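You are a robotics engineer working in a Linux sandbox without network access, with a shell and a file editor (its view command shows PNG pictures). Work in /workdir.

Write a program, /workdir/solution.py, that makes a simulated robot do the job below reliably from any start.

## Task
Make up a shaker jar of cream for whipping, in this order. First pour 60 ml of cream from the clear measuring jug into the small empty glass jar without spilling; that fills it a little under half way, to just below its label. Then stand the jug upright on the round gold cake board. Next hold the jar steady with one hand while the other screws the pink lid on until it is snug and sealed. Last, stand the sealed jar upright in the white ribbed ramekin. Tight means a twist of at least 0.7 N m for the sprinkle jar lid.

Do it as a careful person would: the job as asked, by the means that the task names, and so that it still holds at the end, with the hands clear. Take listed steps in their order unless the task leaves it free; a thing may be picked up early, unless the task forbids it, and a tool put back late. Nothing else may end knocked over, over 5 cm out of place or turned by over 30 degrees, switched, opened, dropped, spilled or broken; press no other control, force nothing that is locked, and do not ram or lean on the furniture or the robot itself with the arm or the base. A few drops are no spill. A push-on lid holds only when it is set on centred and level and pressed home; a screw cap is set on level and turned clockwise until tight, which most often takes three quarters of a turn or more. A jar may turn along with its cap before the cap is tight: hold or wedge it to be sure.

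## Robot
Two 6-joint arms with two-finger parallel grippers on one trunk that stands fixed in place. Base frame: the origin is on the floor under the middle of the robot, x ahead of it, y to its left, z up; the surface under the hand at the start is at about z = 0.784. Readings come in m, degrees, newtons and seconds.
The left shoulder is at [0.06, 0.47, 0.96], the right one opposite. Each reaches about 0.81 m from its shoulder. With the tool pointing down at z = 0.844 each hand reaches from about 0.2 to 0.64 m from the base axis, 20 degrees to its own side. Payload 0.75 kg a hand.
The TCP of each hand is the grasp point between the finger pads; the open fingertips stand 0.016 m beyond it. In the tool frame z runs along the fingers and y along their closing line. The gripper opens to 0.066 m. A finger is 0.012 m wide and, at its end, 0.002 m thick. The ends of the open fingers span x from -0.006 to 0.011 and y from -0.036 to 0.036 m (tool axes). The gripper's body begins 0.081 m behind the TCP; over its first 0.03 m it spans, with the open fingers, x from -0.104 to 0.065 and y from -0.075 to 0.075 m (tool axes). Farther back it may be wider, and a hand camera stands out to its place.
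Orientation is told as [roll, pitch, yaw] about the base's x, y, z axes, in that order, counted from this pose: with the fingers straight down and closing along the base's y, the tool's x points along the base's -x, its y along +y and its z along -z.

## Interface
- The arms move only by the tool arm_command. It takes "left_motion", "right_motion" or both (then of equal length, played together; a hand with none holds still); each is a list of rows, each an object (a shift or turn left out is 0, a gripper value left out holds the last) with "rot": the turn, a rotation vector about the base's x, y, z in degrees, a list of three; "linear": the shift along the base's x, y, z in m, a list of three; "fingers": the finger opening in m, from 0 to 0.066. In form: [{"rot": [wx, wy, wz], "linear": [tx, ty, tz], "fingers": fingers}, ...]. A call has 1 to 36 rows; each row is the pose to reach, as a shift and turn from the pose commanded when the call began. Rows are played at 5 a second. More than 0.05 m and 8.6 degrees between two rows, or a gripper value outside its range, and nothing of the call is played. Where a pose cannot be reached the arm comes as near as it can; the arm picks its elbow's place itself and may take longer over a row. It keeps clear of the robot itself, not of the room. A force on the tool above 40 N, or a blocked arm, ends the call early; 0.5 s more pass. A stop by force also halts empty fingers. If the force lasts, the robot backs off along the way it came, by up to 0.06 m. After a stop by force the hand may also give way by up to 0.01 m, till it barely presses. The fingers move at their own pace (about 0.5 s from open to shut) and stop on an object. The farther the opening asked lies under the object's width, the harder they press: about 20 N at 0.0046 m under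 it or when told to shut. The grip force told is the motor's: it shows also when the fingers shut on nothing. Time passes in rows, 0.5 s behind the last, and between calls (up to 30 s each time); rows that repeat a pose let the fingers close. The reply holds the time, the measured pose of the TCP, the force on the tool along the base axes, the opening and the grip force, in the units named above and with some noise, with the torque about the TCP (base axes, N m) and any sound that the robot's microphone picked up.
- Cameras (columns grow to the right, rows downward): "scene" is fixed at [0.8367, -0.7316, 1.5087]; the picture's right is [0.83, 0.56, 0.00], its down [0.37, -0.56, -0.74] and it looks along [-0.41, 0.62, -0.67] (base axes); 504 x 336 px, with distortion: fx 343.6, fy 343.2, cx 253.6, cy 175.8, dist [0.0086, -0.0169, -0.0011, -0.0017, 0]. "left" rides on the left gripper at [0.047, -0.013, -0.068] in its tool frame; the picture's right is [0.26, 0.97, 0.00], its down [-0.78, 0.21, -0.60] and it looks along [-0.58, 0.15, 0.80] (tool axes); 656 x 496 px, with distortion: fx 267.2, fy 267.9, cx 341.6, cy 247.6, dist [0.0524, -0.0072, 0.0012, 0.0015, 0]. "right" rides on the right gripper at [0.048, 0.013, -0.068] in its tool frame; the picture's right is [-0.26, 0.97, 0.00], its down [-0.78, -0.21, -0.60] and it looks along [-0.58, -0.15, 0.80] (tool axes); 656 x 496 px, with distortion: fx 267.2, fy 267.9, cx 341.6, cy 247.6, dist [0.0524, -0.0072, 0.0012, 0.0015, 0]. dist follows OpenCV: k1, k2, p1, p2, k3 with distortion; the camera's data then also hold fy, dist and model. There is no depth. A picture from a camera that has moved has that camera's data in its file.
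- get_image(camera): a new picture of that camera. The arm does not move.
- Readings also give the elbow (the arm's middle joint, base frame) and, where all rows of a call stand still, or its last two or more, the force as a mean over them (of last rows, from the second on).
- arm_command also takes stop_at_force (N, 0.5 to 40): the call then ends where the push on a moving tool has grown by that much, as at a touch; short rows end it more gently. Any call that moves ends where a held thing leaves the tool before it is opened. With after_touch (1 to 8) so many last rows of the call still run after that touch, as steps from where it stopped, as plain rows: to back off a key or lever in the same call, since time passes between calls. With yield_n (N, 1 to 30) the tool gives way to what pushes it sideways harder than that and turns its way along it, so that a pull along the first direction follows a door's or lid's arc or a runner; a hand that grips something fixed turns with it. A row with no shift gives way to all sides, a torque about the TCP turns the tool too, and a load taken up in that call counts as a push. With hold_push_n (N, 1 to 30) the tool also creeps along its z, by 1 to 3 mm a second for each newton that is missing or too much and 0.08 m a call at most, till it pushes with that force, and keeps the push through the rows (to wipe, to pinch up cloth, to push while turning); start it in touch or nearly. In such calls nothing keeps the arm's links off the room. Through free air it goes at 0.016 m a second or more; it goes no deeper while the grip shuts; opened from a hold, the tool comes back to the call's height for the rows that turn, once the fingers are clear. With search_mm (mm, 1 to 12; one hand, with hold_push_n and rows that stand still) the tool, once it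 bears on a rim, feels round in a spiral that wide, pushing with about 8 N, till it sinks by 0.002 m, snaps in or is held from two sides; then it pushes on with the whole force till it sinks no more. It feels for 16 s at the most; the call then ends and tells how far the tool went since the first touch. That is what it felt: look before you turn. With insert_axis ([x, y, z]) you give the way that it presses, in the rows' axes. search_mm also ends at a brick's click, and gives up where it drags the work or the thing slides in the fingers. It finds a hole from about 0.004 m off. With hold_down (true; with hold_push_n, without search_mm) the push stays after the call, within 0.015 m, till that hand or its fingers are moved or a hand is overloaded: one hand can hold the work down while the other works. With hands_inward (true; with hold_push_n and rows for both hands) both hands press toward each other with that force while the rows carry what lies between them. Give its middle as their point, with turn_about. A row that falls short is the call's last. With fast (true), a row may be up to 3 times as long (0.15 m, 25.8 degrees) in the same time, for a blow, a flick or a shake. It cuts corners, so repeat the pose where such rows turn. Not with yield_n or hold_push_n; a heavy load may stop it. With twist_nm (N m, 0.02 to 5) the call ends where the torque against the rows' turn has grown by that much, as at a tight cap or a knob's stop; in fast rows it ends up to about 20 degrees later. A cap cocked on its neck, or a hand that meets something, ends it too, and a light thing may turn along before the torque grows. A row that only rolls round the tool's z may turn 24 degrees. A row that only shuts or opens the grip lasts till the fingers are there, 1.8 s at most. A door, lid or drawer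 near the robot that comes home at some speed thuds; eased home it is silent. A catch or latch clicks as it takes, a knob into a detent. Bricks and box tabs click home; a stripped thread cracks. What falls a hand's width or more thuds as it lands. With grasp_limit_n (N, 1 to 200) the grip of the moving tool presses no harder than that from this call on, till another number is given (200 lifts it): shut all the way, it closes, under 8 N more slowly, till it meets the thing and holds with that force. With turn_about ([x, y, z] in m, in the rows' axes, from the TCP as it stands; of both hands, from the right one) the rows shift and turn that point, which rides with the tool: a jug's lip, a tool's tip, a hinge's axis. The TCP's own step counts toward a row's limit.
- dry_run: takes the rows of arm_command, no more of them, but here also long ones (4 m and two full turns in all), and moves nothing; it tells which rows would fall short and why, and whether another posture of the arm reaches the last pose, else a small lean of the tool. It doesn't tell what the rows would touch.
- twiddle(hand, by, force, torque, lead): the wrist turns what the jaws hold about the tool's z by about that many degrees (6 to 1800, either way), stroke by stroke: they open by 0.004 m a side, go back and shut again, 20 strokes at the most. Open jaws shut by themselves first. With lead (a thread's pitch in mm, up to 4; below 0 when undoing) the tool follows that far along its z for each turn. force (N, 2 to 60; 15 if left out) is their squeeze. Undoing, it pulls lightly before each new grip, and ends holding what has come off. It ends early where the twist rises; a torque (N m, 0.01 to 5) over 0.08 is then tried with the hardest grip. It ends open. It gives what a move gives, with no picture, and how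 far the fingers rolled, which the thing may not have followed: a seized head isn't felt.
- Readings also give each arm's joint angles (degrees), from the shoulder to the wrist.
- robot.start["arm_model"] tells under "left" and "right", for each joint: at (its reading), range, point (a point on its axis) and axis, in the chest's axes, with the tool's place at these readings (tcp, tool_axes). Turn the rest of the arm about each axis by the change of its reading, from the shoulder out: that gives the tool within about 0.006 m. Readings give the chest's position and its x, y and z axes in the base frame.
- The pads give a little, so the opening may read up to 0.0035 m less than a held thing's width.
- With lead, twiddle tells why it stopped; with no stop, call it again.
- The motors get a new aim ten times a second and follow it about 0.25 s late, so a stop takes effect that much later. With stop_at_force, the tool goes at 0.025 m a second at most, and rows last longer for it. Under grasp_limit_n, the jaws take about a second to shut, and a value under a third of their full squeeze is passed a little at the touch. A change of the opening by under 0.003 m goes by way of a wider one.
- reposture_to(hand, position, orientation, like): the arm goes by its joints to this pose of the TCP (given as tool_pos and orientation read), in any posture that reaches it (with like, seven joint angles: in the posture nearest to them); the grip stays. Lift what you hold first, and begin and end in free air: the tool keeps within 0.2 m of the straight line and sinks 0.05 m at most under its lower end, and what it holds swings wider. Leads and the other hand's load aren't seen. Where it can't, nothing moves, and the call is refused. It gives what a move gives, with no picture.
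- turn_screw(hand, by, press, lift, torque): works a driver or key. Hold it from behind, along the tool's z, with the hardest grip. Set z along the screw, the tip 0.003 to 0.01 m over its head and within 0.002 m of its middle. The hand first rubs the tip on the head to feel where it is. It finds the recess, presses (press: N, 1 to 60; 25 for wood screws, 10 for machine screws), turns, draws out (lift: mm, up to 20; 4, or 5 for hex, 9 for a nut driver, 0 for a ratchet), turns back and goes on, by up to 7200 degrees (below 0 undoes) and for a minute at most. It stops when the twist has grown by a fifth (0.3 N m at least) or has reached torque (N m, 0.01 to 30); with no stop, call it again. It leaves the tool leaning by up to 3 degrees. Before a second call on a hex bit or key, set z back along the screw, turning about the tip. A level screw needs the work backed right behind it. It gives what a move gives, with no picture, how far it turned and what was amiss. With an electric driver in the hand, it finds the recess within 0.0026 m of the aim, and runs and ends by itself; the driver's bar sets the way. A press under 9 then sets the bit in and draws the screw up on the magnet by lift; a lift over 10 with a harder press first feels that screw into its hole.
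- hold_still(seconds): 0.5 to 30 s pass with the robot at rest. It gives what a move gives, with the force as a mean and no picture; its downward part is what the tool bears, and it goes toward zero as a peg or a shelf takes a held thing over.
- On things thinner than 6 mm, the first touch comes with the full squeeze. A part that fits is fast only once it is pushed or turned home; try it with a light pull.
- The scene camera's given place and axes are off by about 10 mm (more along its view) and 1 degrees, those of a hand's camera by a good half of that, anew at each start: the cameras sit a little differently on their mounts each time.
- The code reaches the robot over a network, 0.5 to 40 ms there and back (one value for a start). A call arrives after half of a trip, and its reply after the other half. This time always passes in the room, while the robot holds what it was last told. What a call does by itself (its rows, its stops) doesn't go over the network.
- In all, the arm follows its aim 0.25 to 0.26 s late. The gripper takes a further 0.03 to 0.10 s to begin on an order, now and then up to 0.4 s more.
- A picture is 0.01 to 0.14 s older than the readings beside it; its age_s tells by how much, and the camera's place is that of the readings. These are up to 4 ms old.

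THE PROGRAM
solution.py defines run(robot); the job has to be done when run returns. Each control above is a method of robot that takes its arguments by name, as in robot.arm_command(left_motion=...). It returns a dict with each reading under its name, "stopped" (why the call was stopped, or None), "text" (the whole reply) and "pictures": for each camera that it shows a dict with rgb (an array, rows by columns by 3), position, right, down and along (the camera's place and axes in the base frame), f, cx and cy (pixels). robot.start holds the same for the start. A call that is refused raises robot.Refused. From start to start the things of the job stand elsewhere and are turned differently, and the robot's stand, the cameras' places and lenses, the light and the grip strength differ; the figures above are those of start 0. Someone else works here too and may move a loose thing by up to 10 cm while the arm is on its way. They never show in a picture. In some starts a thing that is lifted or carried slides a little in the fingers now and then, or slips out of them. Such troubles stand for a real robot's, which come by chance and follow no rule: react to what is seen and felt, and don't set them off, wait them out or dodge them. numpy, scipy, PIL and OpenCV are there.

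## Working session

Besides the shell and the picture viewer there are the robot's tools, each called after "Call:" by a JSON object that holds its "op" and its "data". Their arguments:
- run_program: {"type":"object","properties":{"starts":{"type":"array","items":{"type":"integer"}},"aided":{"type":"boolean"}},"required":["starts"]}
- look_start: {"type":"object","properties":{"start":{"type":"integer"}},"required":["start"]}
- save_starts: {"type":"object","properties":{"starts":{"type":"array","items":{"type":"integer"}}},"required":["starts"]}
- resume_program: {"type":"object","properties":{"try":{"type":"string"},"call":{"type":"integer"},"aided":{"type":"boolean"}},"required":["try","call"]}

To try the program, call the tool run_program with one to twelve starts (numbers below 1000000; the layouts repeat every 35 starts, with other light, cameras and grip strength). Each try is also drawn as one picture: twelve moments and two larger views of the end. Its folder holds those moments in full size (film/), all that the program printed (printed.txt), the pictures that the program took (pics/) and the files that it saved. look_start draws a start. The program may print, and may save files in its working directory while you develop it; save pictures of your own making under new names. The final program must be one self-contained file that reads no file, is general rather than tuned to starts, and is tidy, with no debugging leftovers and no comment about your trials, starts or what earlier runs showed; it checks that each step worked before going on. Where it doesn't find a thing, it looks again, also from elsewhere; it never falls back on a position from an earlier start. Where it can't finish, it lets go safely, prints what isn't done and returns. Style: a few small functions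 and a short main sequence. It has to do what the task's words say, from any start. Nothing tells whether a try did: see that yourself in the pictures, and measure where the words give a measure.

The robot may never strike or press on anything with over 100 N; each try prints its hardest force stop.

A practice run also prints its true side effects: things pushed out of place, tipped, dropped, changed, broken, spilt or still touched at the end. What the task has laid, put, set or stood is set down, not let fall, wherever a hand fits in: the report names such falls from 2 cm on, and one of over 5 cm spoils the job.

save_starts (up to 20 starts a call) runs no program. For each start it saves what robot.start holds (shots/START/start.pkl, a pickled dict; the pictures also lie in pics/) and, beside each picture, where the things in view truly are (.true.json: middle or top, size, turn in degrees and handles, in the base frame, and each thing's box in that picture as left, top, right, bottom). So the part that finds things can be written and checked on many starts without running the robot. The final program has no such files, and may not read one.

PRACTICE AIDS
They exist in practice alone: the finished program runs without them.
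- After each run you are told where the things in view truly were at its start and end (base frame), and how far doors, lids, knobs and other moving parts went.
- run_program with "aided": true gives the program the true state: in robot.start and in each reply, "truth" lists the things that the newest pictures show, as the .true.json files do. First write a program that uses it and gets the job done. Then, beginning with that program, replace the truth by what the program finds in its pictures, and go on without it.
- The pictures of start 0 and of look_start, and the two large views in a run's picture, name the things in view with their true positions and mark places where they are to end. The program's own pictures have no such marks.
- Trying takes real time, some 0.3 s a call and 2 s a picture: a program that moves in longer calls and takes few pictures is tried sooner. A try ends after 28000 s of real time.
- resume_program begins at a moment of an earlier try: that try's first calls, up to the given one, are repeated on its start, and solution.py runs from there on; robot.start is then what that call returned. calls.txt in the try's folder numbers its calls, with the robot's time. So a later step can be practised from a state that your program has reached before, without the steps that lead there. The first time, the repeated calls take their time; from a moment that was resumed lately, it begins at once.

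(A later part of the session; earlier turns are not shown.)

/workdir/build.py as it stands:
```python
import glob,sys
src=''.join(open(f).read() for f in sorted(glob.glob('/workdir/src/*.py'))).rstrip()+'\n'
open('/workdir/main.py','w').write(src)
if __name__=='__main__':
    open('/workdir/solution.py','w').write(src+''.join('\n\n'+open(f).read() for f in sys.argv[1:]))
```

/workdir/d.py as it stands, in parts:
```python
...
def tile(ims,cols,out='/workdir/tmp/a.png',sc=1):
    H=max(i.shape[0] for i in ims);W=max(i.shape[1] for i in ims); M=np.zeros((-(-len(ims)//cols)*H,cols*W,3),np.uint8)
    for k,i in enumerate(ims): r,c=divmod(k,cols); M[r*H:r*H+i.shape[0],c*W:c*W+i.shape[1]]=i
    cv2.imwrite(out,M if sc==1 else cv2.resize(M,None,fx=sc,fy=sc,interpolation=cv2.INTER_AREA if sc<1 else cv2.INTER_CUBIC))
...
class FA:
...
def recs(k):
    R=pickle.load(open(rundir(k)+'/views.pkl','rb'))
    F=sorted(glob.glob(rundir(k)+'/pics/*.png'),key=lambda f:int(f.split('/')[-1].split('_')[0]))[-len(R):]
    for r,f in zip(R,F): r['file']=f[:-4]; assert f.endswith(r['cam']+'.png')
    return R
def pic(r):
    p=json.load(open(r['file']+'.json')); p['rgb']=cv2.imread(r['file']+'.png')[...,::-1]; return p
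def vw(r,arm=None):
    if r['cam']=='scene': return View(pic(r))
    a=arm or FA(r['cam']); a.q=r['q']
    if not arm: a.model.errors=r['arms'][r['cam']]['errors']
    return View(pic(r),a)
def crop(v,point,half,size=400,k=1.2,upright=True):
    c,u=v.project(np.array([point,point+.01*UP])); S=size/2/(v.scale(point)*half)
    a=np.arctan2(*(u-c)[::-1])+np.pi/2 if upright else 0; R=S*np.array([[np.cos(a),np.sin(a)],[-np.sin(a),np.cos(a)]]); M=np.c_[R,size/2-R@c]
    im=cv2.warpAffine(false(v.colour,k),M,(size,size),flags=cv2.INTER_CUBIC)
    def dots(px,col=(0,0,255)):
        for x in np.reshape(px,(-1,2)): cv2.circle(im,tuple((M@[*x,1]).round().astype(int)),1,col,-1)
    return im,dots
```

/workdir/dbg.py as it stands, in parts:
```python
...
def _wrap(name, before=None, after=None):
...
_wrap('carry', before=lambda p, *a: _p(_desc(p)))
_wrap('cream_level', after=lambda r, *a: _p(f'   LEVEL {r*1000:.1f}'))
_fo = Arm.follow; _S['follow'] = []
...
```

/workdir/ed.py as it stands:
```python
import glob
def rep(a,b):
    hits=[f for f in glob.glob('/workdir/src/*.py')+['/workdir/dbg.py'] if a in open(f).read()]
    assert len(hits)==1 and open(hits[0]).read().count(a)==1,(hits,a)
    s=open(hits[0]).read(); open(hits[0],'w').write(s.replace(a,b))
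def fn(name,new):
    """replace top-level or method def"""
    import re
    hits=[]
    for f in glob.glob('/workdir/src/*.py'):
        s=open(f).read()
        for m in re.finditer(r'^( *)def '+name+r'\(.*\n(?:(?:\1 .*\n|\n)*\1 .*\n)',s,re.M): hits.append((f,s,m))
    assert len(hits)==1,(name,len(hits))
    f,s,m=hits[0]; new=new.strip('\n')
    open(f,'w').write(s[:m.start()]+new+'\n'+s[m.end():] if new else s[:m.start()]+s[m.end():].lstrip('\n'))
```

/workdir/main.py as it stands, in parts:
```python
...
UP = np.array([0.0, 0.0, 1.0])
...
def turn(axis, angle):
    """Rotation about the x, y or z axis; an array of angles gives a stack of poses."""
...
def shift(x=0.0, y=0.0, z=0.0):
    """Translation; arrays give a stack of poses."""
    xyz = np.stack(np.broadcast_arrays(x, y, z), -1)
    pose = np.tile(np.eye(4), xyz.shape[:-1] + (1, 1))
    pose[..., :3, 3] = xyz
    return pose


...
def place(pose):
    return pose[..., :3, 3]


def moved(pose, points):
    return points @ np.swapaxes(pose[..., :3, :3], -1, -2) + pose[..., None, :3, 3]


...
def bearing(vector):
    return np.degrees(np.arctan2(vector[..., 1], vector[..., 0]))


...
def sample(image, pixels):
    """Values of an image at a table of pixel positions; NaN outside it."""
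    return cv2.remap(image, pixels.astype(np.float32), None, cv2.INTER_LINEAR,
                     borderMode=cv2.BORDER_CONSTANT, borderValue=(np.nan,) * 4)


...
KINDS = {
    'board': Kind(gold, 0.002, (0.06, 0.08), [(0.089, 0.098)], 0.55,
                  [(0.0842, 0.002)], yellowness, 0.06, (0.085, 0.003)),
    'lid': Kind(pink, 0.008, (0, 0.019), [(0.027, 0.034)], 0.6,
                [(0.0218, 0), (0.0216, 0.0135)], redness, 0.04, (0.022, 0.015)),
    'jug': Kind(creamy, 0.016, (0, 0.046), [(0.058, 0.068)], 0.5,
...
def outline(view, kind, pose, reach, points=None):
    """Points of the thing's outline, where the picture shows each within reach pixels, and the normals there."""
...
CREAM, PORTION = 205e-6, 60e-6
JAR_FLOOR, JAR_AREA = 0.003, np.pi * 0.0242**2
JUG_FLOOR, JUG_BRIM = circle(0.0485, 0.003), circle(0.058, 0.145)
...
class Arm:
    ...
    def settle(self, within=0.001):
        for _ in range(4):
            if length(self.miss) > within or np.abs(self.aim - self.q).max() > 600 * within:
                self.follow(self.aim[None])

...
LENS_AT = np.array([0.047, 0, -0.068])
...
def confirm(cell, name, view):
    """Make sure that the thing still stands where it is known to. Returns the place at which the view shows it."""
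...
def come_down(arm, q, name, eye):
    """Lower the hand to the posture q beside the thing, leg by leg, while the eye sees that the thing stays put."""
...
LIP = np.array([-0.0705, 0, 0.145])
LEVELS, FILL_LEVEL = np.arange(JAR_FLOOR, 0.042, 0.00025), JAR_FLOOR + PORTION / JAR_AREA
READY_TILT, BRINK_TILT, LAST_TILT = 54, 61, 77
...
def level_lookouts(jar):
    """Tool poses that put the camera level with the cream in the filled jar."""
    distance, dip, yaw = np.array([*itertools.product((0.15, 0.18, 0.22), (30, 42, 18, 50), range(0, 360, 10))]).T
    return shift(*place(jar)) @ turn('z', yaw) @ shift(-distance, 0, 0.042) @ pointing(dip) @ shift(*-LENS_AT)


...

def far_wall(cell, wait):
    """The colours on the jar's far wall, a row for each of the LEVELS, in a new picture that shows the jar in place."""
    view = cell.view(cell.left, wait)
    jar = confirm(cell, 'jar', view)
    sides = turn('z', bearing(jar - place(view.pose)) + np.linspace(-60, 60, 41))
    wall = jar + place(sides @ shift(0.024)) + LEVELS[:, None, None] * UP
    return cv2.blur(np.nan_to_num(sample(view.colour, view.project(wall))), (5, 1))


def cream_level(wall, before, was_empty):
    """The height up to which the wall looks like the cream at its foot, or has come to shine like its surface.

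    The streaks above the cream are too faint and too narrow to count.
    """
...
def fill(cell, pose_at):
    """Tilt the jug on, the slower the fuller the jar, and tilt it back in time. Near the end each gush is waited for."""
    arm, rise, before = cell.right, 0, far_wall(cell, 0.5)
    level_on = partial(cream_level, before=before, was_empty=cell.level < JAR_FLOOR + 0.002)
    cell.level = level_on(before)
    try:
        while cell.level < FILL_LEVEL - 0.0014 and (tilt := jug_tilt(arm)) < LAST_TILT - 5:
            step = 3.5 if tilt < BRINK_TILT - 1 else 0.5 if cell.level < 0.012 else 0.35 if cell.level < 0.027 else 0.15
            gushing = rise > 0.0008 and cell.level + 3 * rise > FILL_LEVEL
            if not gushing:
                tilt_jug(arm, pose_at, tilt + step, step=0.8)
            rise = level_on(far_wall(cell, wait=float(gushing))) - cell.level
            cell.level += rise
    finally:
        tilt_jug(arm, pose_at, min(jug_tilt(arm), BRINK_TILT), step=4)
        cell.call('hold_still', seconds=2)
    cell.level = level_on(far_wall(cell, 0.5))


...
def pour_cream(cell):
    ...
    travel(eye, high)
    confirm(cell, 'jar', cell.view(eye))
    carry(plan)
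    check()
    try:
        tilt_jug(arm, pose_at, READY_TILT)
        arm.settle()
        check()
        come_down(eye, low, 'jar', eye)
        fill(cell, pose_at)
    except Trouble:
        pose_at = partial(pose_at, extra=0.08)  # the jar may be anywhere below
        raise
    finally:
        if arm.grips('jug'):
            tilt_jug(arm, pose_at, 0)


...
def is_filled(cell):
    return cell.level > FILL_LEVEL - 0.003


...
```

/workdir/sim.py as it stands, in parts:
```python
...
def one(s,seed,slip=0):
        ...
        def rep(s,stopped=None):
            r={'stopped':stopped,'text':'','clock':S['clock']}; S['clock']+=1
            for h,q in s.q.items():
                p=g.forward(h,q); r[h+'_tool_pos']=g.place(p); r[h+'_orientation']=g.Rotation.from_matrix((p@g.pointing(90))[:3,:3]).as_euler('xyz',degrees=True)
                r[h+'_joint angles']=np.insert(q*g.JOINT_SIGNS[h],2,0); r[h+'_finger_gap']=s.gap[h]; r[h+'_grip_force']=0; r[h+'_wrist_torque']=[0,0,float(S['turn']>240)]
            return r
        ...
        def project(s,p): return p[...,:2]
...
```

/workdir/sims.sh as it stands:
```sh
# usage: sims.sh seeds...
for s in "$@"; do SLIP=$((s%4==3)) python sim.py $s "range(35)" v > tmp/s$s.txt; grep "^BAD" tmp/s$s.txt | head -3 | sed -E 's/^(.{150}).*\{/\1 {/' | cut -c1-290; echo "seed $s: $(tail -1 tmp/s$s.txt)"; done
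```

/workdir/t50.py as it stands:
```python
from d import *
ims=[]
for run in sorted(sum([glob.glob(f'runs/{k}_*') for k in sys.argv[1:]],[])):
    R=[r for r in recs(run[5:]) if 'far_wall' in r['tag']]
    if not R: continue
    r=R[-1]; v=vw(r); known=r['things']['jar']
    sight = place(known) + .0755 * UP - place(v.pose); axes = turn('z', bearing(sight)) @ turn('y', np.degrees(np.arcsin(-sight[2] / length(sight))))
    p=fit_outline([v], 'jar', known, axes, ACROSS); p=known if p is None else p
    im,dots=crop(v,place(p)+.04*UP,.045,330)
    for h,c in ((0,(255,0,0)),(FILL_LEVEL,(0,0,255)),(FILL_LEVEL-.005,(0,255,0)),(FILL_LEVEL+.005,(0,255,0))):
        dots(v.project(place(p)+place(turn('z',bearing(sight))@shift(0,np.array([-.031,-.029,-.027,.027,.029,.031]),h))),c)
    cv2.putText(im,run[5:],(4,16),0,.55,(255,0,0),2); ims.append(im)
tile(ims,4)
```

View /workdir/tmp/a.png

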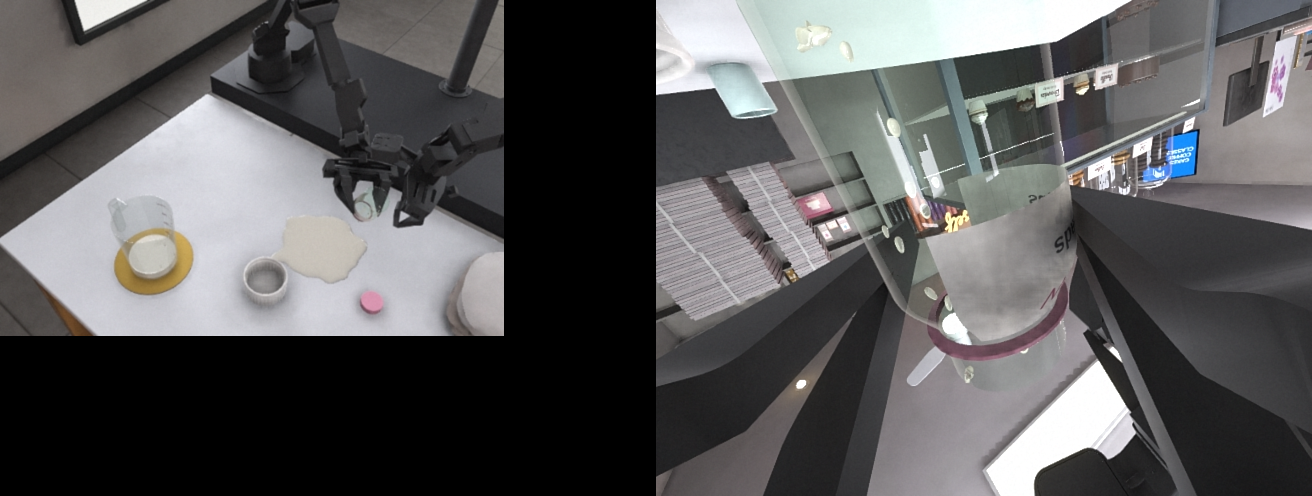

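```bash
cd /workdir && rm tmp/resume.txt; cat > e1.py <<'E'
from ed import *
rep("np.pi * 0.0242**2","np.pi * 0.0236**2")
rep("np.arange(JAR_FLOOR, 0.042, 0.00025)","np.arange(JAR_FLOOR, 0.04, 0.00025)")
rep("shift(-distance, 0, 0.042)","shift(-distance, 0, FILL_LEVEL + 0.002)")
rep("FILL_LEVEL - 0.0014","FILL_LEVEL - 0.001")
rep("FILL_LEVEL - 0.003","FILL_LEVEL - 0.0022")
rep("""        come_down(eye, low, 'jar', eye)
""","""        come_down(eye, low, 'jar', eye)
        eye.settle()
""")
fn('far_wall','''
def far_wall(cell, wait):
    """A row of colours for each of the LEVELS, from a new picture that shows the jar in place.

    Each row is taken where the upper edge of that much cream would show: on the far wall or, above the lens, the near one.
    """
    view = cell.view(cell.left, wait)
    jar, lens = confirm(cell, 'jar', view), place(view.pose)
    angles = np.linspace(-58, 58, 41)
    sides = turn('z', bearing(jar - lens) + np.where(jar[2] + LEVELS[:, None] < lens[2], angles, 180 - angles))
    wall = jar + place(sides @ shift(JAR_BORE)) + LEVELS[:, None, None] * UP
    return cv2.blur(np.nan_to_num(sample(view.colour, view.project(wall))), (5, 1))
''')
rep("JAR_FLOOR, JAR_AREA = 0.003, np.pi * 0.0236**2","JAR_FLOOR, JAR_BORE = 0.003, 0.0236\nJAR_AREA = np.pi * JAR_BORE**2")
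E
python e1.py; for r in runs/03[012]_*; do echo -n "$(basename $r) "; grep "fill>tilt_jug" $r/o.txt | tail -2 | head -1 | grep -o "~jug([^)]*)"; done; sed -n 1,200p sim.py | cut -c1-220
```

```text
030_start12 030_start13 ~jug(383.9,-53.6,165.3 y-29.6 t70.9)
030_start18 ~jug(444.3,-60.3,164.1 y-29.9 t69.2)
030_start19 ~jug(356.6,-14.5,160.2 y-50.2 t67.9)
030_start25 ~jug(343.7,60.5,162.4 y-89.8 t69.2)
030_start30 ~jug(298.6,-15.6,162.1 y-140.0 t69.3)
030_start4 ~jug(384.1,-106.4,162.8 y-50.2 t68.8)
030_start7 ~jug(314.2,-101.8,161.1 y-39.0 t68.9)
031_start10 ~jug(386.8,-58.5,164.4 y-29.7 t70.0)
031_start12 ~jug(380.2,-55.4,165.3 y-30.1 t70.1)
031_start14 ~jug(395.5,110.5,167.0 y-30.2 t70.8)
031_start15 ~jug(384.1,-88.4,164.9 y-30.0 t70.3)
031_start39 ~jug(383.6,-104.5,165.8 y-50.8 t70.6)
031_start5 ~jug(504.1,-13.0,165.2 y-30.6 t69.8)
031_start53 ~jug(308.4,-87.2,158.6 y-149.8 t66.5)
031_start9 ~jug(388.2,-58.3,162.6 y-29.7 t69.2)
032_start17 ~jug(427.0,12.7,163.4 y-49.9 t69.6)
032_start20 ~jug(397.2,-73.3,161.1 y-30.0 t68.0)
032_start21 ~jug(394.2,-42.8,161.7 y-19.8 t68.6)
032_start23 ~jug(475.8,-31.5,164.2 y-30.5 t69.6)
032_start24 ~jug(488.8,-29.4,162.3 y-49.4 t70.0)
032_start26 ~jug(452.1,-30.1,164.0 y-29.7 t70.2)
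032_start28 ~jug(329.8,-2.6,164.2 y-19.9 t69.9)
032_start53 ~jug(374.8,-62.2,157.9 y-169.9 t67.2)
"""Kinematic stand-in with stubbed perception: tests planning and recovery logic only."""
import sys,os,io,contextlib,time,json
os.environ['OMP_NUM_THREADS']=os.environ['OPENBLAS_NUM_THREADS']='1'
import numpy as np
from d import truth
def one(s,seed,slip=0):
    G={'__name__':'sol'}; os.makedirs(f'/workdir/tmp/sim{s}',exist_ok=True); os.chdir(f'/workdir/tmp/sim{s}')
    exec(compile(open('/workdir/main.py').read(),'solution.py','exec'),G); g=type('g',(),{k:staticmethod(v) if callable(v) else v for k,v in G.items() if not k.startswith('__')})
    rng=np.random.default_rng([s,seed]); t=truth(s%35)
    ap=[x for cam in('left','right','scene') for x in json.load(open(f'/workdir/shots/{s%35}/pics/000_{cam}.true.json'))['things'] if 'apron' in x['name']]
    if 'cup' not in t: t['cup']=(t['board']+t['ramekin'])/2+(.08,.03)
    T={n:g.on_table(t[n],t['yaw'] if n=='jug' else 0) for n in('board','ramekin','jug','jar','lid')}
    clutter=np.array([(*t['cup'],.027,.06)]+[(*a['centre'][:2],.155,.09) for a in ap[:1]])
    rad={'board':.085,'ramekin':.045,'jug':.085,'jar':.026,'shaker':.026,'lid':.022}
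    S=dict(level=.003,turn=0,victim=rng.choice(['jug','jar','jar','lid','ramekin','board']) if seed else None,notes=[],clock=0,slip=slip)
    class R:
        class Refused(Exception): pass
        def __init__(s): s.q={h:g.PARKED.copy() for h in('left','right')}; s.cmd={h:s.q[h]+g.SAG for h in s.q}; s.gap={h:.066 for h in s.q}; s.held={}; s.start=s.rep()
        def rep(s,stopped=None):
            r={'stopped':stopped,'text':'','clock':S['clock']}; S['clock']+=1
            for h,q in s.q.items():
                p=g.forward(h,q); r[h+'_tool_pos']=g.place(p); r[h+'_orientation']=g.Rotation.from_matrix((p@g.pointing(90))[:3,:3]).as_euler('xyz',degrees=True)
                r[h+'_joint angles']=np.insert(q*g.JOINT_SIGNS[h],2,0); r[h+'_finger_gap']=s.gap[h]; r[h+'_grip_force']=0; r[h+'_wrist_torque']=[0,0,float(S['turn']>240)]
            return r
        def go(s,h,cmd,free=False):
            s.cmd[h]=cmd; s.q[h]=cmd-g.SAG if free else np.clip(s.q[h],cmd-g.SAG-g.FRICTION,cmd-g.SAG+g.FRICTION); p=g.forward(h,s.q[h]); loads=[n for n,_ in s.held.values()]
            if h in s.held and s.held[h][0] in T and loads.count(s.held[h][0])==1: T[s.held[h][0]]=p@s.held[h][1]
            if 'lid' in loads and 'jar' in T and g.length(g.place(T['lid'])-g.place(T['jar'])-.082*g.UP)<.007:
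                T['shaker']=T.pop('jar'); del T['lid']; s.held={k:('shaker',np.linalg.inv(g.forward(k,s.q[k]))@T['shaker']) for k in s.held}
            v=S['victim']
            if v in T and v not in loads and g.length(g.place(p)-g.place(T[v])-.05*g.UP)<.16:
                balls=np.concatenate([G['all_balls'](a) for a in G['_S']['cell'].arms])
                for k in range(100):
                    a=rng.uniform(0,6.3); x=g.place(T[v])[:2]+rng.uniform(.03,.1)*np.array([np.cos(a),np.sin(a)])
                    if x[0]>.2+rad[v] and all(g.length(x-g.place(T[m])[:2])>rad[v]+rad[m]+.015 for m in T if m!=v) and (g.length(clutter[:,:2]-x)>clutter[:,2]+rad[v]).all() and g.clearance(balls,np.array([[*x,rad[v],g.KI
                        T[v]=g.on_table(x,g.bearing(T[v][:2,0])+rng.uniform(-15,15)); S['notes'].append(f'<{v}>'); break
                S['victim']=None
            if h in s.held and S['slip'] and T[s.held[h][0]][2,3]>g.TABLE+.012 and T[s.held[h][0]][2,2]>.99 and rng.random()<.01:
                n=s.held.pop(h)[0]; s.gap[h]=0; s.drop(n); S['slip']-=1; S['notes'].append(f'<slip {n}>'); return 'the held thing left the tool'
        def drop(s,n): T[n]=g.on_table(g.place(T[n]),g.bearing(T[n][:2,0]),G['_S']['cell'].floor(n,g.place(T[n])[:2]))
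        def reposture_to(s,hand,position,orientation,like): s.go(hand,np.delete(like,2)*g.JOINT_SIGNS[hand]+getattr(G['_S']['cell'],hand).sag,True); return s.rep()
        def hold_still(s,seconds): return s.rep()
        def get_image(s,camera): return {**s.rep(),'pictures':{camera:None}}
        def arm_command(s,left_motion=None,right_motion=None,twist_nm=None,**k):
            for h,rows in(('left',left_motion),('right',right_motion)):
                b=prev=g.forward(h,s.cmd[h])
                for row in rows or []:
                    p=g.nudge(row['rot'],g.place(b)+row['linear']); p[:3,:3]=p[:3,:3]@b[:3,:3]; rv=g.rotation_between(prev,p)
                    if g.length(g.place(p)-g.place(prev))>.05 or g.length(rv)>8.6 and not(g.length(rv)<24 and g.length(np.cross(rv,p[:3,2]))<.1): S['notes'].append('<ROW TOO LONG>')
                    prev=p; c=g.inverse(h,p,np.sign(s.cmd[h][4])); q6=s.q[h][5]
                    if np.isnan(c).any(): return s.rep('out of reach')
                    if why:=s.go(h,c): s.cmd[h]=s.q[h]+g.SAG; return s.rep(why)
                    if twist_nm:
                        S['turn']+=s.q[h][5]-q6
                        if S['turn']>240+37*twist_nm: s.cmd[h]=s.q[h]+g.SAG; return s.rep('the torque grew')
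                    if 'fingers' in row:
                        if row['fingers']>0:
                            s.gap[h]=row['fingers']
                            if h in s.held:
                                n=s.held.pop(h)[0]
                                if T[n][2,3]>g.TABLE+.02: S['notes'].append(f'<DROPPED {n}>')
                                s.drop(n)
                        elif h not in s.held:
                            s.gap[h]=0; p=g.forward(h,s.q[h])
                            for n,pt,w in(('jug',(.09,0,.11),.005),('jar',(0,0,.05),.05),('lid',(0,0,.015),.042),('shaker',(0,0,.1),.042),('shaker',(0,0,.05),.05)):
                                if n in T and g.length(g.place(T[n]@g.shift(*pt))-g.place(p))<.024: s.held[h]=n,np.linalg.inv(p)@T[n]; s.gap[h]=w; break
            tilt=np.degrees(np.arccos(min(1,T['jug'][2,2]))); new=.003+(tilt-64)*.007
            if new>S['level']:
                S['level']=new
                if g.length((g.place(T['jug']@g.shift(*g.LIP))-g.place(T['jar']))[:2])>.012 and '<SPILL>' not in S['notes']: S['notes'].append('<SPILL>')
            return s.rep()
    class V:
        def __init__(s,p,arm=None): s.q=arm.q if arm else None; s.pose=arm.pose@g.shift(*g.LENS_AT) if arm else np.eye(4); s.colour=np.zeros((9,9,3),np.float32)
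        def project(s,p): return p[...,:2]
    def search(views,name,near=(.48,-.03),span=.42): return g.place(T[name])[:2] if name in T and (np.abs(g.place(T[name])[:2]-near)<span).all() and T[name][2,3]<g.TABLE+.02 else None
    def fit_outline(views,name,pose,*a,**k):
        G['fit_outline'].last=0,np.zeros(3); pose=np.reshape(pose,(-1,4,4))[0]
        if name in T and g.length(d:=g.place(T[name])-g.place(pose))<.012: return g.shift(*d)@pose
    G.update(View=V,search=search,fit_outline=fit_outline,calibrate=lambda *a:{'a':0},scale_match=lambda v,p:0,handle_match=lambda v,p:p[:,:2,0]@T['jug'][:2,0],cream_level=lambda *a:S['level'],
        table_map=lambda *a:(np.array([(x,y) for x in np.arange(.27,.8,.03) for y in np.arange(-.4,.4,.03)]),clutter))
    exec(compile(open('/workdir/dbg.py').read().replace("pickle.dump(","(lambda *a:0)("),'solution.py','exec'),G)
    out=io.StringIO(); t0=time.time()
    with contextlib.redirect_stdout(out): G['run'](R())
    o=out.getvalue().replace('Looking again: ','').replace('\n',' '); ok='The sealed' in o
    moves=[l.split()[1] for l in open('o.txt') if 'PLAN' in l][::2]
    return ok and not any(n[1].isupper() for n in S['notes']),f"{s} {S['clock']} {time.time()-t0:.0f}s {','.join(moves)} {' '.join(S['notes'])} {o.split('The sealed')[0][:330]}"+('' if ok else str({n:g.place(p)[:2].round
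if __name__=='__main__':
    from multiprocessing import Pool
    seed=int(sys.argv[1]); ss=eval(sys.argv[2]); res=Pool(2).starmap(one,[(s,seed,int(os.environ.get('SLIP',0))) for s in ss],1)
    for ok,l in res:
        if not ok or len(sys.argv)>3: print('ok ' if ok else 'BAD',l)
    print(sum(r[0] for r in res),'of',len(res))
```

```bash
cd /workdir && cat > e1.py <<'E'
from ed import *
rep("LAST_TILT - 5:","LAST_TILT - 3:")
rep("_wrap('cream_level', after=lambda r, *a:","_wrap('cream_level', after=lambda r, *a, **k:")
E
python e1.py; sed -i "s/cream_level=lambda \*a:/cream_level=lambda *a,**k:/" sim.py; python build.py dbg.py; bash sims.sh 0
```

```text
seed 0: 35 of 35
```

Call:
{"op": "run_program", "data": {"starts": [29,31,32,33,36,37,38,51], "aided": true}}

```text
start 29: the program ran to its end; ended at 730 s after 548 calls; force stops 0; side effects: none; picture: runs/035_start29/film.png
truly, at the start (base frame, m): measuring jug middle [0.495, -0.234, 0.856], turned -67.0 degrees; sprinkle jar middle [0.443, 0.11, 0.83], turned -117.0 degrees; cake board middle [0.716, -0.262, 0.785], turned -12.0 degrees; ramekin middle [0.599, -0.017, 0.807], turned -68.0 degrees; sprinkle jar lid middle [0.534, 0.1, 0.791], turned -90.0 degrees; bundled apron middle [0.368, 0.402, 0.844], turned -82.0 degrees; bundled apron middle [0.37, 0.415, 0.806], turned -90.0 degrees
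truly, at the end (base frame, m): measuring jug middle [0.712, -0.272, 0.859], turned -105.0 degrees; sprinkle jar middle [0.599, -0.018, 0.838], turned -138.0 degrees; cake board middle [0.716, -0.262, 0.785], turned -12.0 degrees; ramekin middle [0.599, -0.017, 0.807], turned -68.0 degrees; bundled apron middle [0.368, 0.402, 0.844], turned -82.0 degrees; bundled apron middle [0.37, 0.415, 0.806], turned -90.0 degrees
The sealed jar of cream stands in the ramekin, and the jug on the cake board.

start 31: the program ran to its end; ended at 751 s after 544 calls; force stops 0; side effects: none; picture: runs/035_start31/film.png
truly, at the start (base frame, m): measuring jug middle [0.289, -0.267, 0.856], turned -68.0 degrees; sprinkle jar middle [0.269, -0.061, 0.83], turned -145.0 degrees; cake board middle [0.524, -0.226, 0.785], turned 169.0 degrees; ramekin middle [0.485, 0.025, 0.807], turned -17.0 degrees; sprinkle jar lid middle [0.314, 0.05, 0.791], turned -90.0 degrees; bundled apron middle [0.368, 0.352, 0.844], turned -82.0 degrees; bundled apron middle [0.37, 0.365, 0.806], turned -90.0 degrees; candle cup middle [0.594, -0.05, 0.806], turned -90.0 degrees
truly, at the end (base frame, m): measuring jug middle [0.529, -0.237, 0.859], turned -49.0 degrees; sprinkle jar middle [0.487, 0.029, 0.838], turned -118.0 degrees; cake board middle [0.524, -0.226, 0.785], turned 168.0 degrees; ramekin middle [0.485, 0.025, 0.807], turned -17.0 degrees; bundled apron middle [0.368, 0.352, 0.844], turned -82.0 degrees; bundled apron middle [0.37, 0.365, 0.806], turned -90.0 degrees
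The sealed jar of cream stands in the ramekin, and the jug on the cake board.

start 32: the program ran to its end; ended at 856 s after 627 calls; force stops 0; side effects: none; picture: runs/035_start32/film.png
truly, at the start (base frame, m): measuring jug middle [0.341, -0.347, 0.856], turned 114.0 degrees; sprinkle jar middle [0.374, -0.068, 0.83], turned -89.0 degrees; cake board middle [0.615, -0.348, 0.785], turned 179.0 degrees; ramekin middle [0.54, -0.103, 0.807], turned 23.0 degrees; sprinkle jar lid middle [0.4, -0.001, 0.791], turned -90.0 degrees; bundled apron middle [0.368, 0.402, 0.844], turned -82.0 degrees
truly, at the end (base frame, m): measuring jug middle [0.62, -0.36, 0.859], turned -75.0 degrees; sprinkle jar middle [0.538, -0.103, 0.838], turned -137.0 degrees; cake board middle [0.615, -0.348, 0.785], turned 179.0 degrees; ramekin middle [0.54, -0.103, 0.807], turned 24.0 degrees; bundled apron middle [0.368, 0.402, 0.844], turned -82.0 degrees; bundled apron middle [0.37, 0.415, 0.806], turned -90.0 degrees
The sealed jar of cream stands in the ramekin, and the jug on the cake board.

start 33: the program ran to its end; ended at 691 s after 509 calls; force stops 0; side effects: none; picture: runs/035_start33/film.png
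truly, at the start (base frame, m): measuring jug middle [0.421, -0.215, 0.856], turned -122.0 degrees; sprinkle jar middle [0.237, -0.105, 0.83], turned 139.0 degrees; cake board middle [0.653, -0.256, 0.785], turned 54.0 degrees; ramekin middle [0.491, 0.104, 0.807], turned -71.0 degrees; sprinkle jar lid middle [0.4, 0.038, 0.791], turned -90.0 degrees
truly, at the end (base frame, m): measuring jug middle [0.648, -0.263, 0.859], turned -117.0 degrees; sprinkle jar middle [0.492, 0.103, 0.838], turned 113.0 degrees; cake board middle [0.653, -0.256, 0.785], turned 53.0 degrees; ramekin middle [0.491, 0.104, 0.807], turned -71.0 degrees; bundled apron middle [0.368, 0.452, 0.844], turned -82.0 degrees; bundled apron middle [0.37, 0.465, 0.806], turned -90.0 degrees
Looking again: the shaker is not where it was.
The sealed jar of cream stands in the ramekin, and the jug on the cake board.

start 36: the program ran to its end; ended at 751 s after 554 calls; force stops 0; side effects: none; picture: runs/035_start36/film.png
truly, at the start (base frame, m): measuring jug middle [0.347, -0.243, 0.856], turned 63.0 degrees; sprinkle jar middle [0.332, 0.043, 0.83], turned -95.0 degrees; cake board middle [0.631, -0.194, 0.785], turned -19.0 degrees; ramekin middle [0.553, 0.003, 0.807], turned -67.0 degrees; sprinkle jar lid middle [0.4, 0.056, 0.791], turned -90.0 degrees; bundled apron middle [0.368, 0.402, 0.844], turned -82.0 degrees
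truly, at the end (base frame, m): measuring jug middle [0.637, -0.207, 0.859], turned -59.0 degrees; sprinkle jar middle [0.562, 0.004, 0.838], turned -102.0 degrees; cake board middle [0.631, -0.194, 0.785], turned -19.0 degrees; ramekin middle [0.553, 0.003, 0.807], turned -67.0 degrees; bundled apron middle [0.368, 0.402, 0.844], turned -82.0 degrees; bundled apron middle [0.37, 0.415, 0.806], turned -90.0 degrees
The sealed jar of cream stands in the ramekin, and the jug on the cake board.

start 37: the program ran to its end; ended at 790 s after 590 calls; force stops 0; side effects: none; picture: runs/035_start37/film.png
truly, at the start (base frame, m): measuring jug middle [0.282, -0.113, 0.856], turned 98.0 degrees; sprinkle jar middle [0.23, 0.11, 0.83], turned -31.0 degrees; cake board middle [0.464, -0.157, 0.785], turned -16.0 degrees; ramekin middle [0.414, 0.116, 0.807], turned 119.0 degrees; sprinkle jar lid middle [0.311, 0.15, 0.791], turned -90.0 degrees; bundled apron middle [0.368, 0.452, 0.844], turned -82.0 degrees; bundled apron middle [0.37, 0.465, 0.806], turned -90.0 degrees; candle cup middle [0.591, 0.05, 0.806], turned -90.0 degrees
truly, at the end (base frame, m): measuring jug middle [0.47, -0.169, 0.859], turned -45.0 degrees; sprinkle jar middle [0.41, 0.117, 0.838], turned -16.0 degrees; cake board middle [0.464, -0.157, 0.785], turned -16.0 degrees; ramekin middle [0.414, 0.116, 0.807], turned 119.0 degrees; bundled apron middle [0.368, 0.452, 0.844], turned -82.0 degrees; bundled apron middle [0.37, 0.465, 0.806], turned -90.0 degrees
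Looking again: the jar is not where it was.
The sealed jar of cream stands in the ramekin, and the jug on the cake board.

start 38: the program ran to its end; ended at 751 s after 547 calls; force stops 0; side effects: none; picture: runs/035_start38/film.png
truly, at the start (base frame, m): measuring jug middle [0.371, -0.271, 0.856], turned 22.0 degrees; sprinkle jar middle [0.268, 0.02, 0.83], turned -9.0 degrees; cake board middle [0.694, -0.139, 0.785], turned 170.0 degrees; ramekin middle [0.532, 0.012, 0.807], turned -87.0 degrees; sprinkle jar lid middle [0.4, 0.099, 0.791], turned -90.0 degrees
truly, at the end (base frame, m): measuring jug middle [0.691, -0.152, 0.859], turned -90.0 degrees; sprinkle jar middle [0.531, 0.008, 0.838], turned 37.0 degrees; cake board middle [0.694, -0.139, 0.785], turned 170.0 degrees; ramekin middle [0.532, 0.012, 0.807], turned -87.0 degrees; bundled apron middle [0.368, 0.452, 0.844], turned -82.0 degrees; bundled apron middle [0.37, 0.465, 0.806], turned -90.0 degrees
The sealed jar of cream stands in the ramekin, and the jug on the cake board.

start 51: the program ran to its end; ended at 697 s after 520 calls; force stops 0; side effects: none; picture: runs/035_start51/film.png
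truly, at the start (base frame, m): measuring jug middle [0.395, -0.252, 0.856], turned -144.0 degrees; sprinkle jar middle [0.424, -0.007, 0.83], turned -62.0 degrees; cake board middle [0.647, -0.226, 0.785], turned 84.0 degrees; ramekin middle [0.61, 0.111, 0.807], turned -103.0 degrees; sprinkle jar lid middle [0.4, 0.105, 0.791], turned -90.0 degrees
truly, at the end (base frame, m): measuring jug middle [0.641, -0.239, 0.859], turned -120.0 degrees; sprinkle jar middle [0.61, 0.11, 0.838], turned -35.0 degrees; cake board middle [0.647, -0.226, 0.785], turned 84.0 degrees; ramekin middle [0.61, 0.111, 0.807], turned -103.0 degrees; bundled apron middle [0.368, 0.452, 0.844], turned -82.0 degrees; bundled apron middle [0.37, 0.465, 0.806], turned -90.0 degrees
Looking again: the jar is not where it was.
The sealed jar of cream stands in the ramekin, and the jug on the cake board.
```

```bash
cd /workdir; cat dg.sh; bash dg.sh 035 | cut -c1-260; python t50.py 035; python - <<'E'
from d import *
for k in sorted(glob.glob('runs/035*')):
    R=[r for r in recs(k[5:]) if 'far_wall' in r['tag']]
    print(k,np.array([r['pose'][2,3]*1000-784 for r in R])[[0,5,10,-1]].round(1))
E
```

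```text
for r in runs/$1_*; do echo "== ${r#*start} $(grep -m1 'regrip>set_fingers.* [1-9][0-9]N' $r/o.txt | grep -oE '[0-9]+N') $(grep -E '   X' $r/o.txt | awk '/tight/{printf "TIGHT %s ", $3; next} {printf "%s/%s ", $4, $(NF-1)}') LEV $(grep LEVEL $r/o.txt | tail -4 | awk '{printf "%s ", $2}') n$(grep -c LEVEL $r/o.txt)"; grep -E "^TROUBLE [^r]" $r/o.txt | cut -c9-200 | uniq -c | head -4; done
== 29 32N 0/1 81/0 160/0 240/0 259/0 TIGHT 0.98 270/0  LEV 35.0 36.3 37.3 37.5  n30
== 31 33N 0/1 80/1 158/1 236/1 256/0 TIGHT 0.95 270/1  LEV 36.0 36.3 37.3 37.0  n28
== 32 33N 0/1 79/0 159/0 238/0 257/1 TIGHT 0.88 270/1  LEV 35.0 36.3 37.3 37.0  n30
== 33 33N 0/1 79/1 160/1 239/0 261/0 TIGHT 0.88 270/1  LEV 34.5 35.8 36.8 36.8  n27
      1 the shaker is not where it was @ seat_jar>stand>transfer>pick_up>grasp>come_down>glance>confirm
== 36 23N 0/1 79/1 159/1 238/1 258/1 TIGHT 0.91 270/0  LEV 36.0 36.3 36.5 36.8  n28
== 37 23N 0/1 80/1 159/1 239/1 256/0 TIGHT 0.9 270/1  LEV 36.0 36.0 36.8 36.8  n30
      1 the jar is not where it was @ pour_cream>arrange>make_room>transfer>pick_up>grasp>come_down>glance>confirm
== 38 33N 0/1 81/1 160/1 240/0 256/1 TIGHT 1.16 270/0  LEV 34.0 36.3 37.5 37.0  n28
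== 51 33N 0/1 81/0 159/0 238/0 257/1 TIGHT 1.03 270/1  LEV 35.0 35.8 37.3 37.8  n28
      1 the jar is not where it was @ pour_cream>arrange>make_room>transfer>pick_up>grasp>come_down>glance>confirm
runs/035_start29 [38.2 38.9 39.3 39.7]
runs/035_start31 [37.9 38.7 39.4 40.8]
runs/035_start32 [45.4 46.1 46.9 47.8]
runs/035_start33 [34.6 35.  35.4 36.4]
runs/035_start36 [35.6 36.3 37.2 38.7]
runs/035_start37 [33.4 33.7 33.8 34.6]
runs/035_start38 [35.7 36.3 36.6 38.1]
runs/035_start51 [41.8 42.4 42.7 43.7]
```

View /workdir/tmp/a.png

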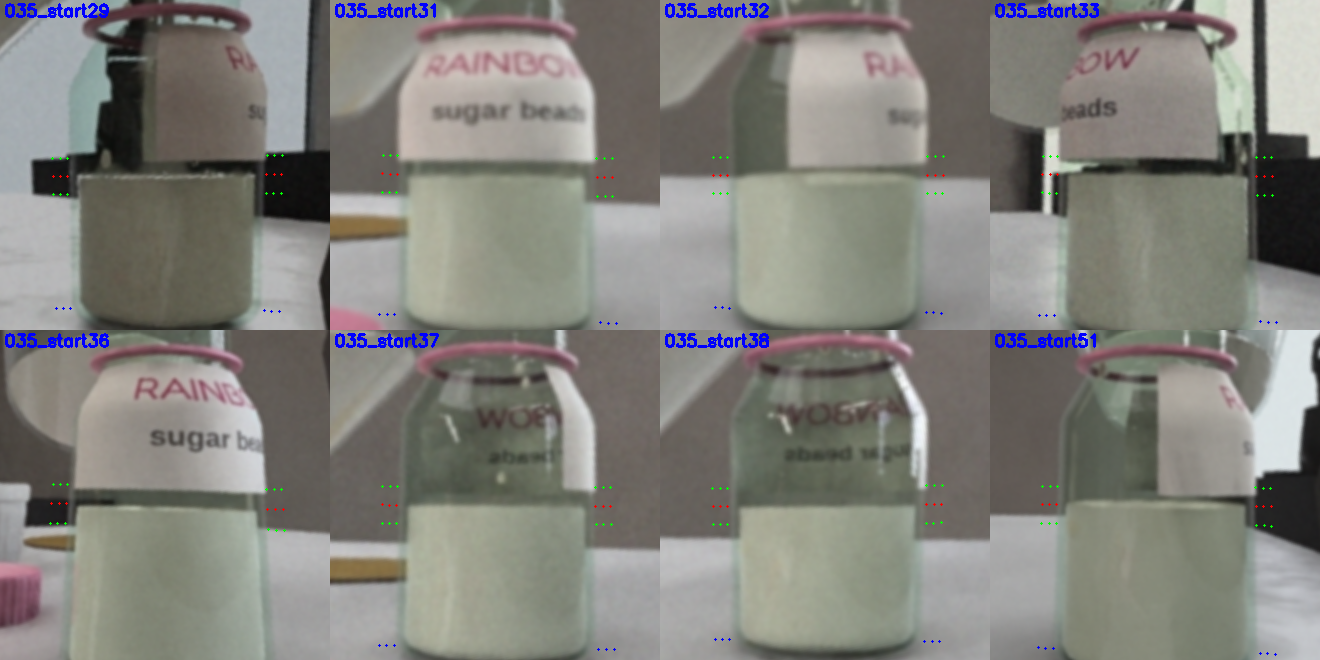

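```bash
cd /workdir && python - <<'E'
from d import *
for k in sorted(glob.glob('runs/035*')):
    R=[r for r in recs(k[5:]) if 'far_wall' in r['tag']]; r=R[0]; a=r['arms']['left']
    print(k,(place(np.linalg.inv(a['pose'])@r['pose'])*1000).round(1),(a['errors'][3:6]*1000).round(1),'dip',np.degrees(np.arcsin(-a['pose'][2,2])).round(), (moved(a['pose'],LENS_AT[None])[0,2]*1000-784).round(1))
E
grep -n "TROUBLE" -B12 -A30 runs/035_start33/o.txt | grep -v "tour" | cut -c1-230 | tail -42
```

```text
runs/035_start29 [ 52.1 -12.  -72.4] [ 4.5  0.  -3.8] dip 42.0 39.0
runs/035_start31 [ 52.7 -11.2 -76.3] [ 5.   1.6 -7.5] dip 30.0 38.6
runs/035_start32 [ 50.9  -7.  -73.1] [ 3.4  4.6 -5.3] dip 41.0 45.1
runs/035_start33 [ 50.8 -13.4 -65.7] [ 3.3 -0.8  2.9] dip 30.0 39.0
runs/035_start36 [ 51.5 -12.3 -69.8] [ 4.1  0.3 -1. ] dip 18.0 39.3
runs/035_start37 [ 49.  -16.8 -59.8] [ 2.2 -4.   7.8] dip 30.0 39.3
runs/035_start38 [ 51.1 -10.1 -67.1] [3.8 3.2 0.8] dip 42.0 39.3
runs/035_start51 [ 43.8 -15.5 -65.4] [-3.3 -3.7  1.9] dip 30.0 40.3
379-301 None l screw_lid>set_lid_on>grasp>come_down>view    
380-   FIT jar [90] [ 0.7 -0.1  1.2] ~jar(301.8,18.0,47.7 y-0.0 t0.0)
381-302 389.3 r screw_lid>set_lid_on>grasp>glide rows 6 p [296.1 -17.8  64.2] q6 11 gap 65.9 0N tz -0.06    
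382-303 None l screw_lid>set_lid_on>grasp>view    
383-   FIT jar [90] [ 0.8 -0.1  1.1] ~jar(301.8,18.0,47.6 y0.0 t0.0)
384-304 391.8 r screw_lid>set_lid_on>grasp>glide rows 9 p [300.3  14.4  58.2] q6 12 gap 65.9 0N tz 0.01    
385-305 392.9 r screw_lid>set_lid_on>grasp>set_fingers rows 2 p [299.5  14.5  58.4] q6 12 gap 50.0 33N tz 0.17  jar(303,17,46 y88 t1)  
386-307 None l screw_lid>set_lid_on>centred>view    
387-   FIT jar [90] [-1.6  0.1  0. ] ~jar(299.3,18.0,46.5 y0.0 t0.0)
388-   PLAN lid left +1 ['LID0'] [397.  39.]->[301.1  18.1] turn 40 h112 r16
389-308 394.9 l screw_lid>set_lid_on>pick_up>grasp>set_fingers rows 2 p [348.8  67.  180.4] q6 -63 gap 65.9 0N tz 0.08    
390-309 397.1 l screw_lid>set_lid_on>pick_up>grasp>come_down>travel>swing rows 8 p [339.7  74.5 276.1] q6 -63 gap 65.9 0N tz -0.20    
--
509-   FIT shaker [547] [-1.3  0.9  0. ] ~shaker(298.8,16.7,46.5 y0.0 t0.0)
510-   STOCK ~board(650.8,-255.5,0.0 y0.0 t0.0) ~ramekin(486.9,105.3,23.0 y0.0 t0.0) ~jug(643.5,-262.3,74.5 y-116.0 t0.0) ~shaker(298.8,16.7,46.5 y0.0 t0.0) 
511-   TRUE jug(648,-263,75 y-117 t0) jar(302,15,46 y83 t0) board(653,-256,1 y53 t0) ramekin(491,104,23 y-71 t0) lid(302,15,89 y36 t0) cup(680,-62,22 y-90 t0)
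512-STEP seat_jar real 1745s
513-   PLAN shaker left +1 ['SHAKER1'] [298.8  16.7]->[486.9 105.3] turn 30 h75 r20
514-415 555.7 l seat_jar>stand>transfer>pick_up>grasp>set_fingers rows 2 p [359.1 467.7 393.5] q6 2 gap 65.9 0N tz -0.03    
515-416 558.3 r seat_jar>stand>transfer>pick_up>grasp>watch>travel>jump rows 0 p [348.7 -83.2 272.6] q6 42 gap 65.6 0N tz 0.04    
516-417 561.0 r seat_jar>stand>transfer>pick_up>grasp>watch>travel>swing rows 11 p [354.8 -78.2 124.8] q6 42 gap 65.6 0N tz 0.34    
517-418 562.8 l seat_jar>stand>transfer>pick_up>grasp>come_down>travel>jump rows 0 p [304.8  50.4 277.1] q6 82 gap 65.9 0N tz -0.09    
518-419 564.6 l seat_jar>stand>transfer>pick_up>grasp>come_down>travel>swing rows 6 p [308.6  40.9 223.8] q6 81 gap 65.9 0N tz 0.16    
519-420 None r seat_jar>stand>transfer>pick_up>grasp>come_down>glance>view    
520-   FIT shaker [28] [-3.6  1.3  4.8] ~shaker(295.2,18.0,51.3 y0.0 t0.0)
521:TROUBLE the shaker is not where it was @ seat_jar>stand>transfer>pick_up>grasp>come_down>glance>confirm
522-421 566.4 l clear_hands>park>travel>swing rows 6 p [304.1  46.3 272. ] q6 82 gap 65.9 0N tz 0.02    
523-422 568.2 l clear_hands>park>travel>jump rows 0 p [362.4 466.8 394.4] q6 1 gap 65.9 0N tz -0.06    
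524-423 570.9 r clear_hands>park>travel>swing rows 11 p [348.  -80.2 267.8] q6 42 gap 65.6 0N tz -0.30    
525-424 573.3 r clear_hands>park>travel>jump rows 0 p [ 359.7 -465.1  390.2] q6 0 gap 65.6 0N tz -0.01    
526-STEP look_around real 1773s
541-   FIT board [380] [-0.8 -0.8  0. ] ~board(651.0,-255.3,0.0 y0.0 t0.0)
542-   FIT ramekin [530] [1.3 0.9 0. ] ~ramekin(487.2,105.3,23.0 y0.0 t0.0)
543-   FIT jug [291] [-3.5  3.1  0. ] ~jug(665.2,-248.0,74.5 y0.0 t0.0)
544-   FIT shaker [450] [-0.1  0.1  0. ] ~shaker(298.7,16.8,46.5 y0.0 t0.0)
545-   STOCK ~board(651.0,-255.3,0.0 y0.0 t0.0) ~ramekin(487.2,105.3,23.0 y0.0 t0.0) ~jug(644.4,-261.4,74.5 y-114.5 t0.0) ~shaker(298.7,16.8,46.5 y0.0 t0.0) 
546-   TRUE jug(648,-263,75 y-117 t0) jar(302,15,46 y83 t0) board(653,-256,1 y53 t0) ramekin(491,104,23 y-71 t0) lid(302,15,89 y36 t0) cup(680,-62,22 y-90 t0)
547-STEP seat_jar real 1819s
548-   PLAN shaker left +1 ['SHAKER1'] [298.7  16.8]->[487.2 105.3] turn 30 h75 r20
549-445 601.5 l seat_jar>stand>transfer>pick_up>grasp>set_fingers rows 2 p [360.2 467.8 393.9] q6 0 gap 65.9 0N tz -0.03    
550-446 604.0 r seat_jar>stand>transfer>pick_up>grasp>watch>travel>jump rows 0 p [346.5 -84.1 278.3] q6 42 gap 65.6 0N tz 0.38    
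551-447 606.7 r seat_jar>stand>transfer>pick_up>grasp>watch>travel>swing rows 11 p [355.3 -79.4 134.2] q6 42 gap 65.6 0N tz -0.21    
```

```bash
cd /workdir && grep "pour_cream>settle\|pour_cream>come_down>swing" runs/035_start32/o.txt | cut -c1-150; python - <<'E'
from d import *
ims=[]
for r in [r for r in recs('035_start33') if 'seat_jar' in r['tag']][:3]:
    v=vw(r); p=r['things']['shaker']; im,dots=crop(v,place(p)+.07*UP,.06,400); dots(v.project(moved(p,KINDS['shaker'].points[::3])),(255,0,0)); dots(outline(v,KINDS['shaker'],p,8)[1]); ims.append(im)
ims.append(cv2.resize(pic(r)['rgb'][...,::-1],(400,300)))
tile(ims,4)
E
```

```text
302 418.9 r pour_cream>settle rows 4 p [418.6 -92.4 262.5] q6 -54 gap 4.1 33N tz 0.03 ~jug(388.6,-83.4,183.6 y-40.2 t54.3) jug(396,-87,183 y-41 t54)  
303 420.3 r pour_cream>settle rows 4 p [417.3 -92.7 259.2] q6 -53 gap 4.1 33N tz 0.02 ~jug(386.3,-83.8,180.7 y-39.6 t53.7) jug(394,-87,180 y-40 t53)  
304 421.6 r pour_cream>settle rows 4 p [418.1 -91.9 261.4] q6 -54 gap 4.1 34N tz -0.02 ~jug(388.2,-82.9,182.5 y-40.4 t54.3) jug(396,-86,182 y-41 t54) 
305 423.0 r pour_cream>settle rows 4 p [418.  -91.8 260. ] q6 -54 gap 4.1 33N tz -0.05 ~jug(387.5,-83.0,181.3 y-39.9 t54.1) jug(395,-86,181 y-40 t54) 
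310 431.0 l pour_cream>come_down>swing rows 6 p [297.8  69.2 157.8] q6 -28 gap 65.9 0N tz -0.07    
312 432.6 l pour_cream>come_down>swing rows 5 p [296.4  71.2 125.4] q6 -28 gap 65.9 0N tz 0.12    
314 434.2 l pour_cream>come_down>swing rows 5 p [294.4  73.6  96. ] q6 -27 gap 65.9 0N tz 0.12    
316 435.9 l pour_cream>come_down>swing rows 5 p [290.   78.7  66.1] q6 -28 gap 65.9 0N tz 0.16    
318 437.7 l pour_cream>come_down>swing rows 5 p [284.   84.2  35.8] q6 -27 gap 65.9 0N tz -0.22    
320 439.1 l pour_cream>settle rows 4 p [284.   85.   34.9] q6 -27 gap 65.9 0N tz 0.12    
321 440.4 l pour_cream>settle rows 4 p [283.5  84.2  35.7] q6 -28 gap 65.9 0N tz -0.10    
322 441.8 l pour_cream>settle rows 4 p [284.8  85.1  35.6] q6 -28 gap 65.9 0N tz 0.10    
323 443.1 l pour_cream>settle rows 4 p [284.7  85.1  35.5] q6 -27 gap 65.9 0N tz 0.00    
```

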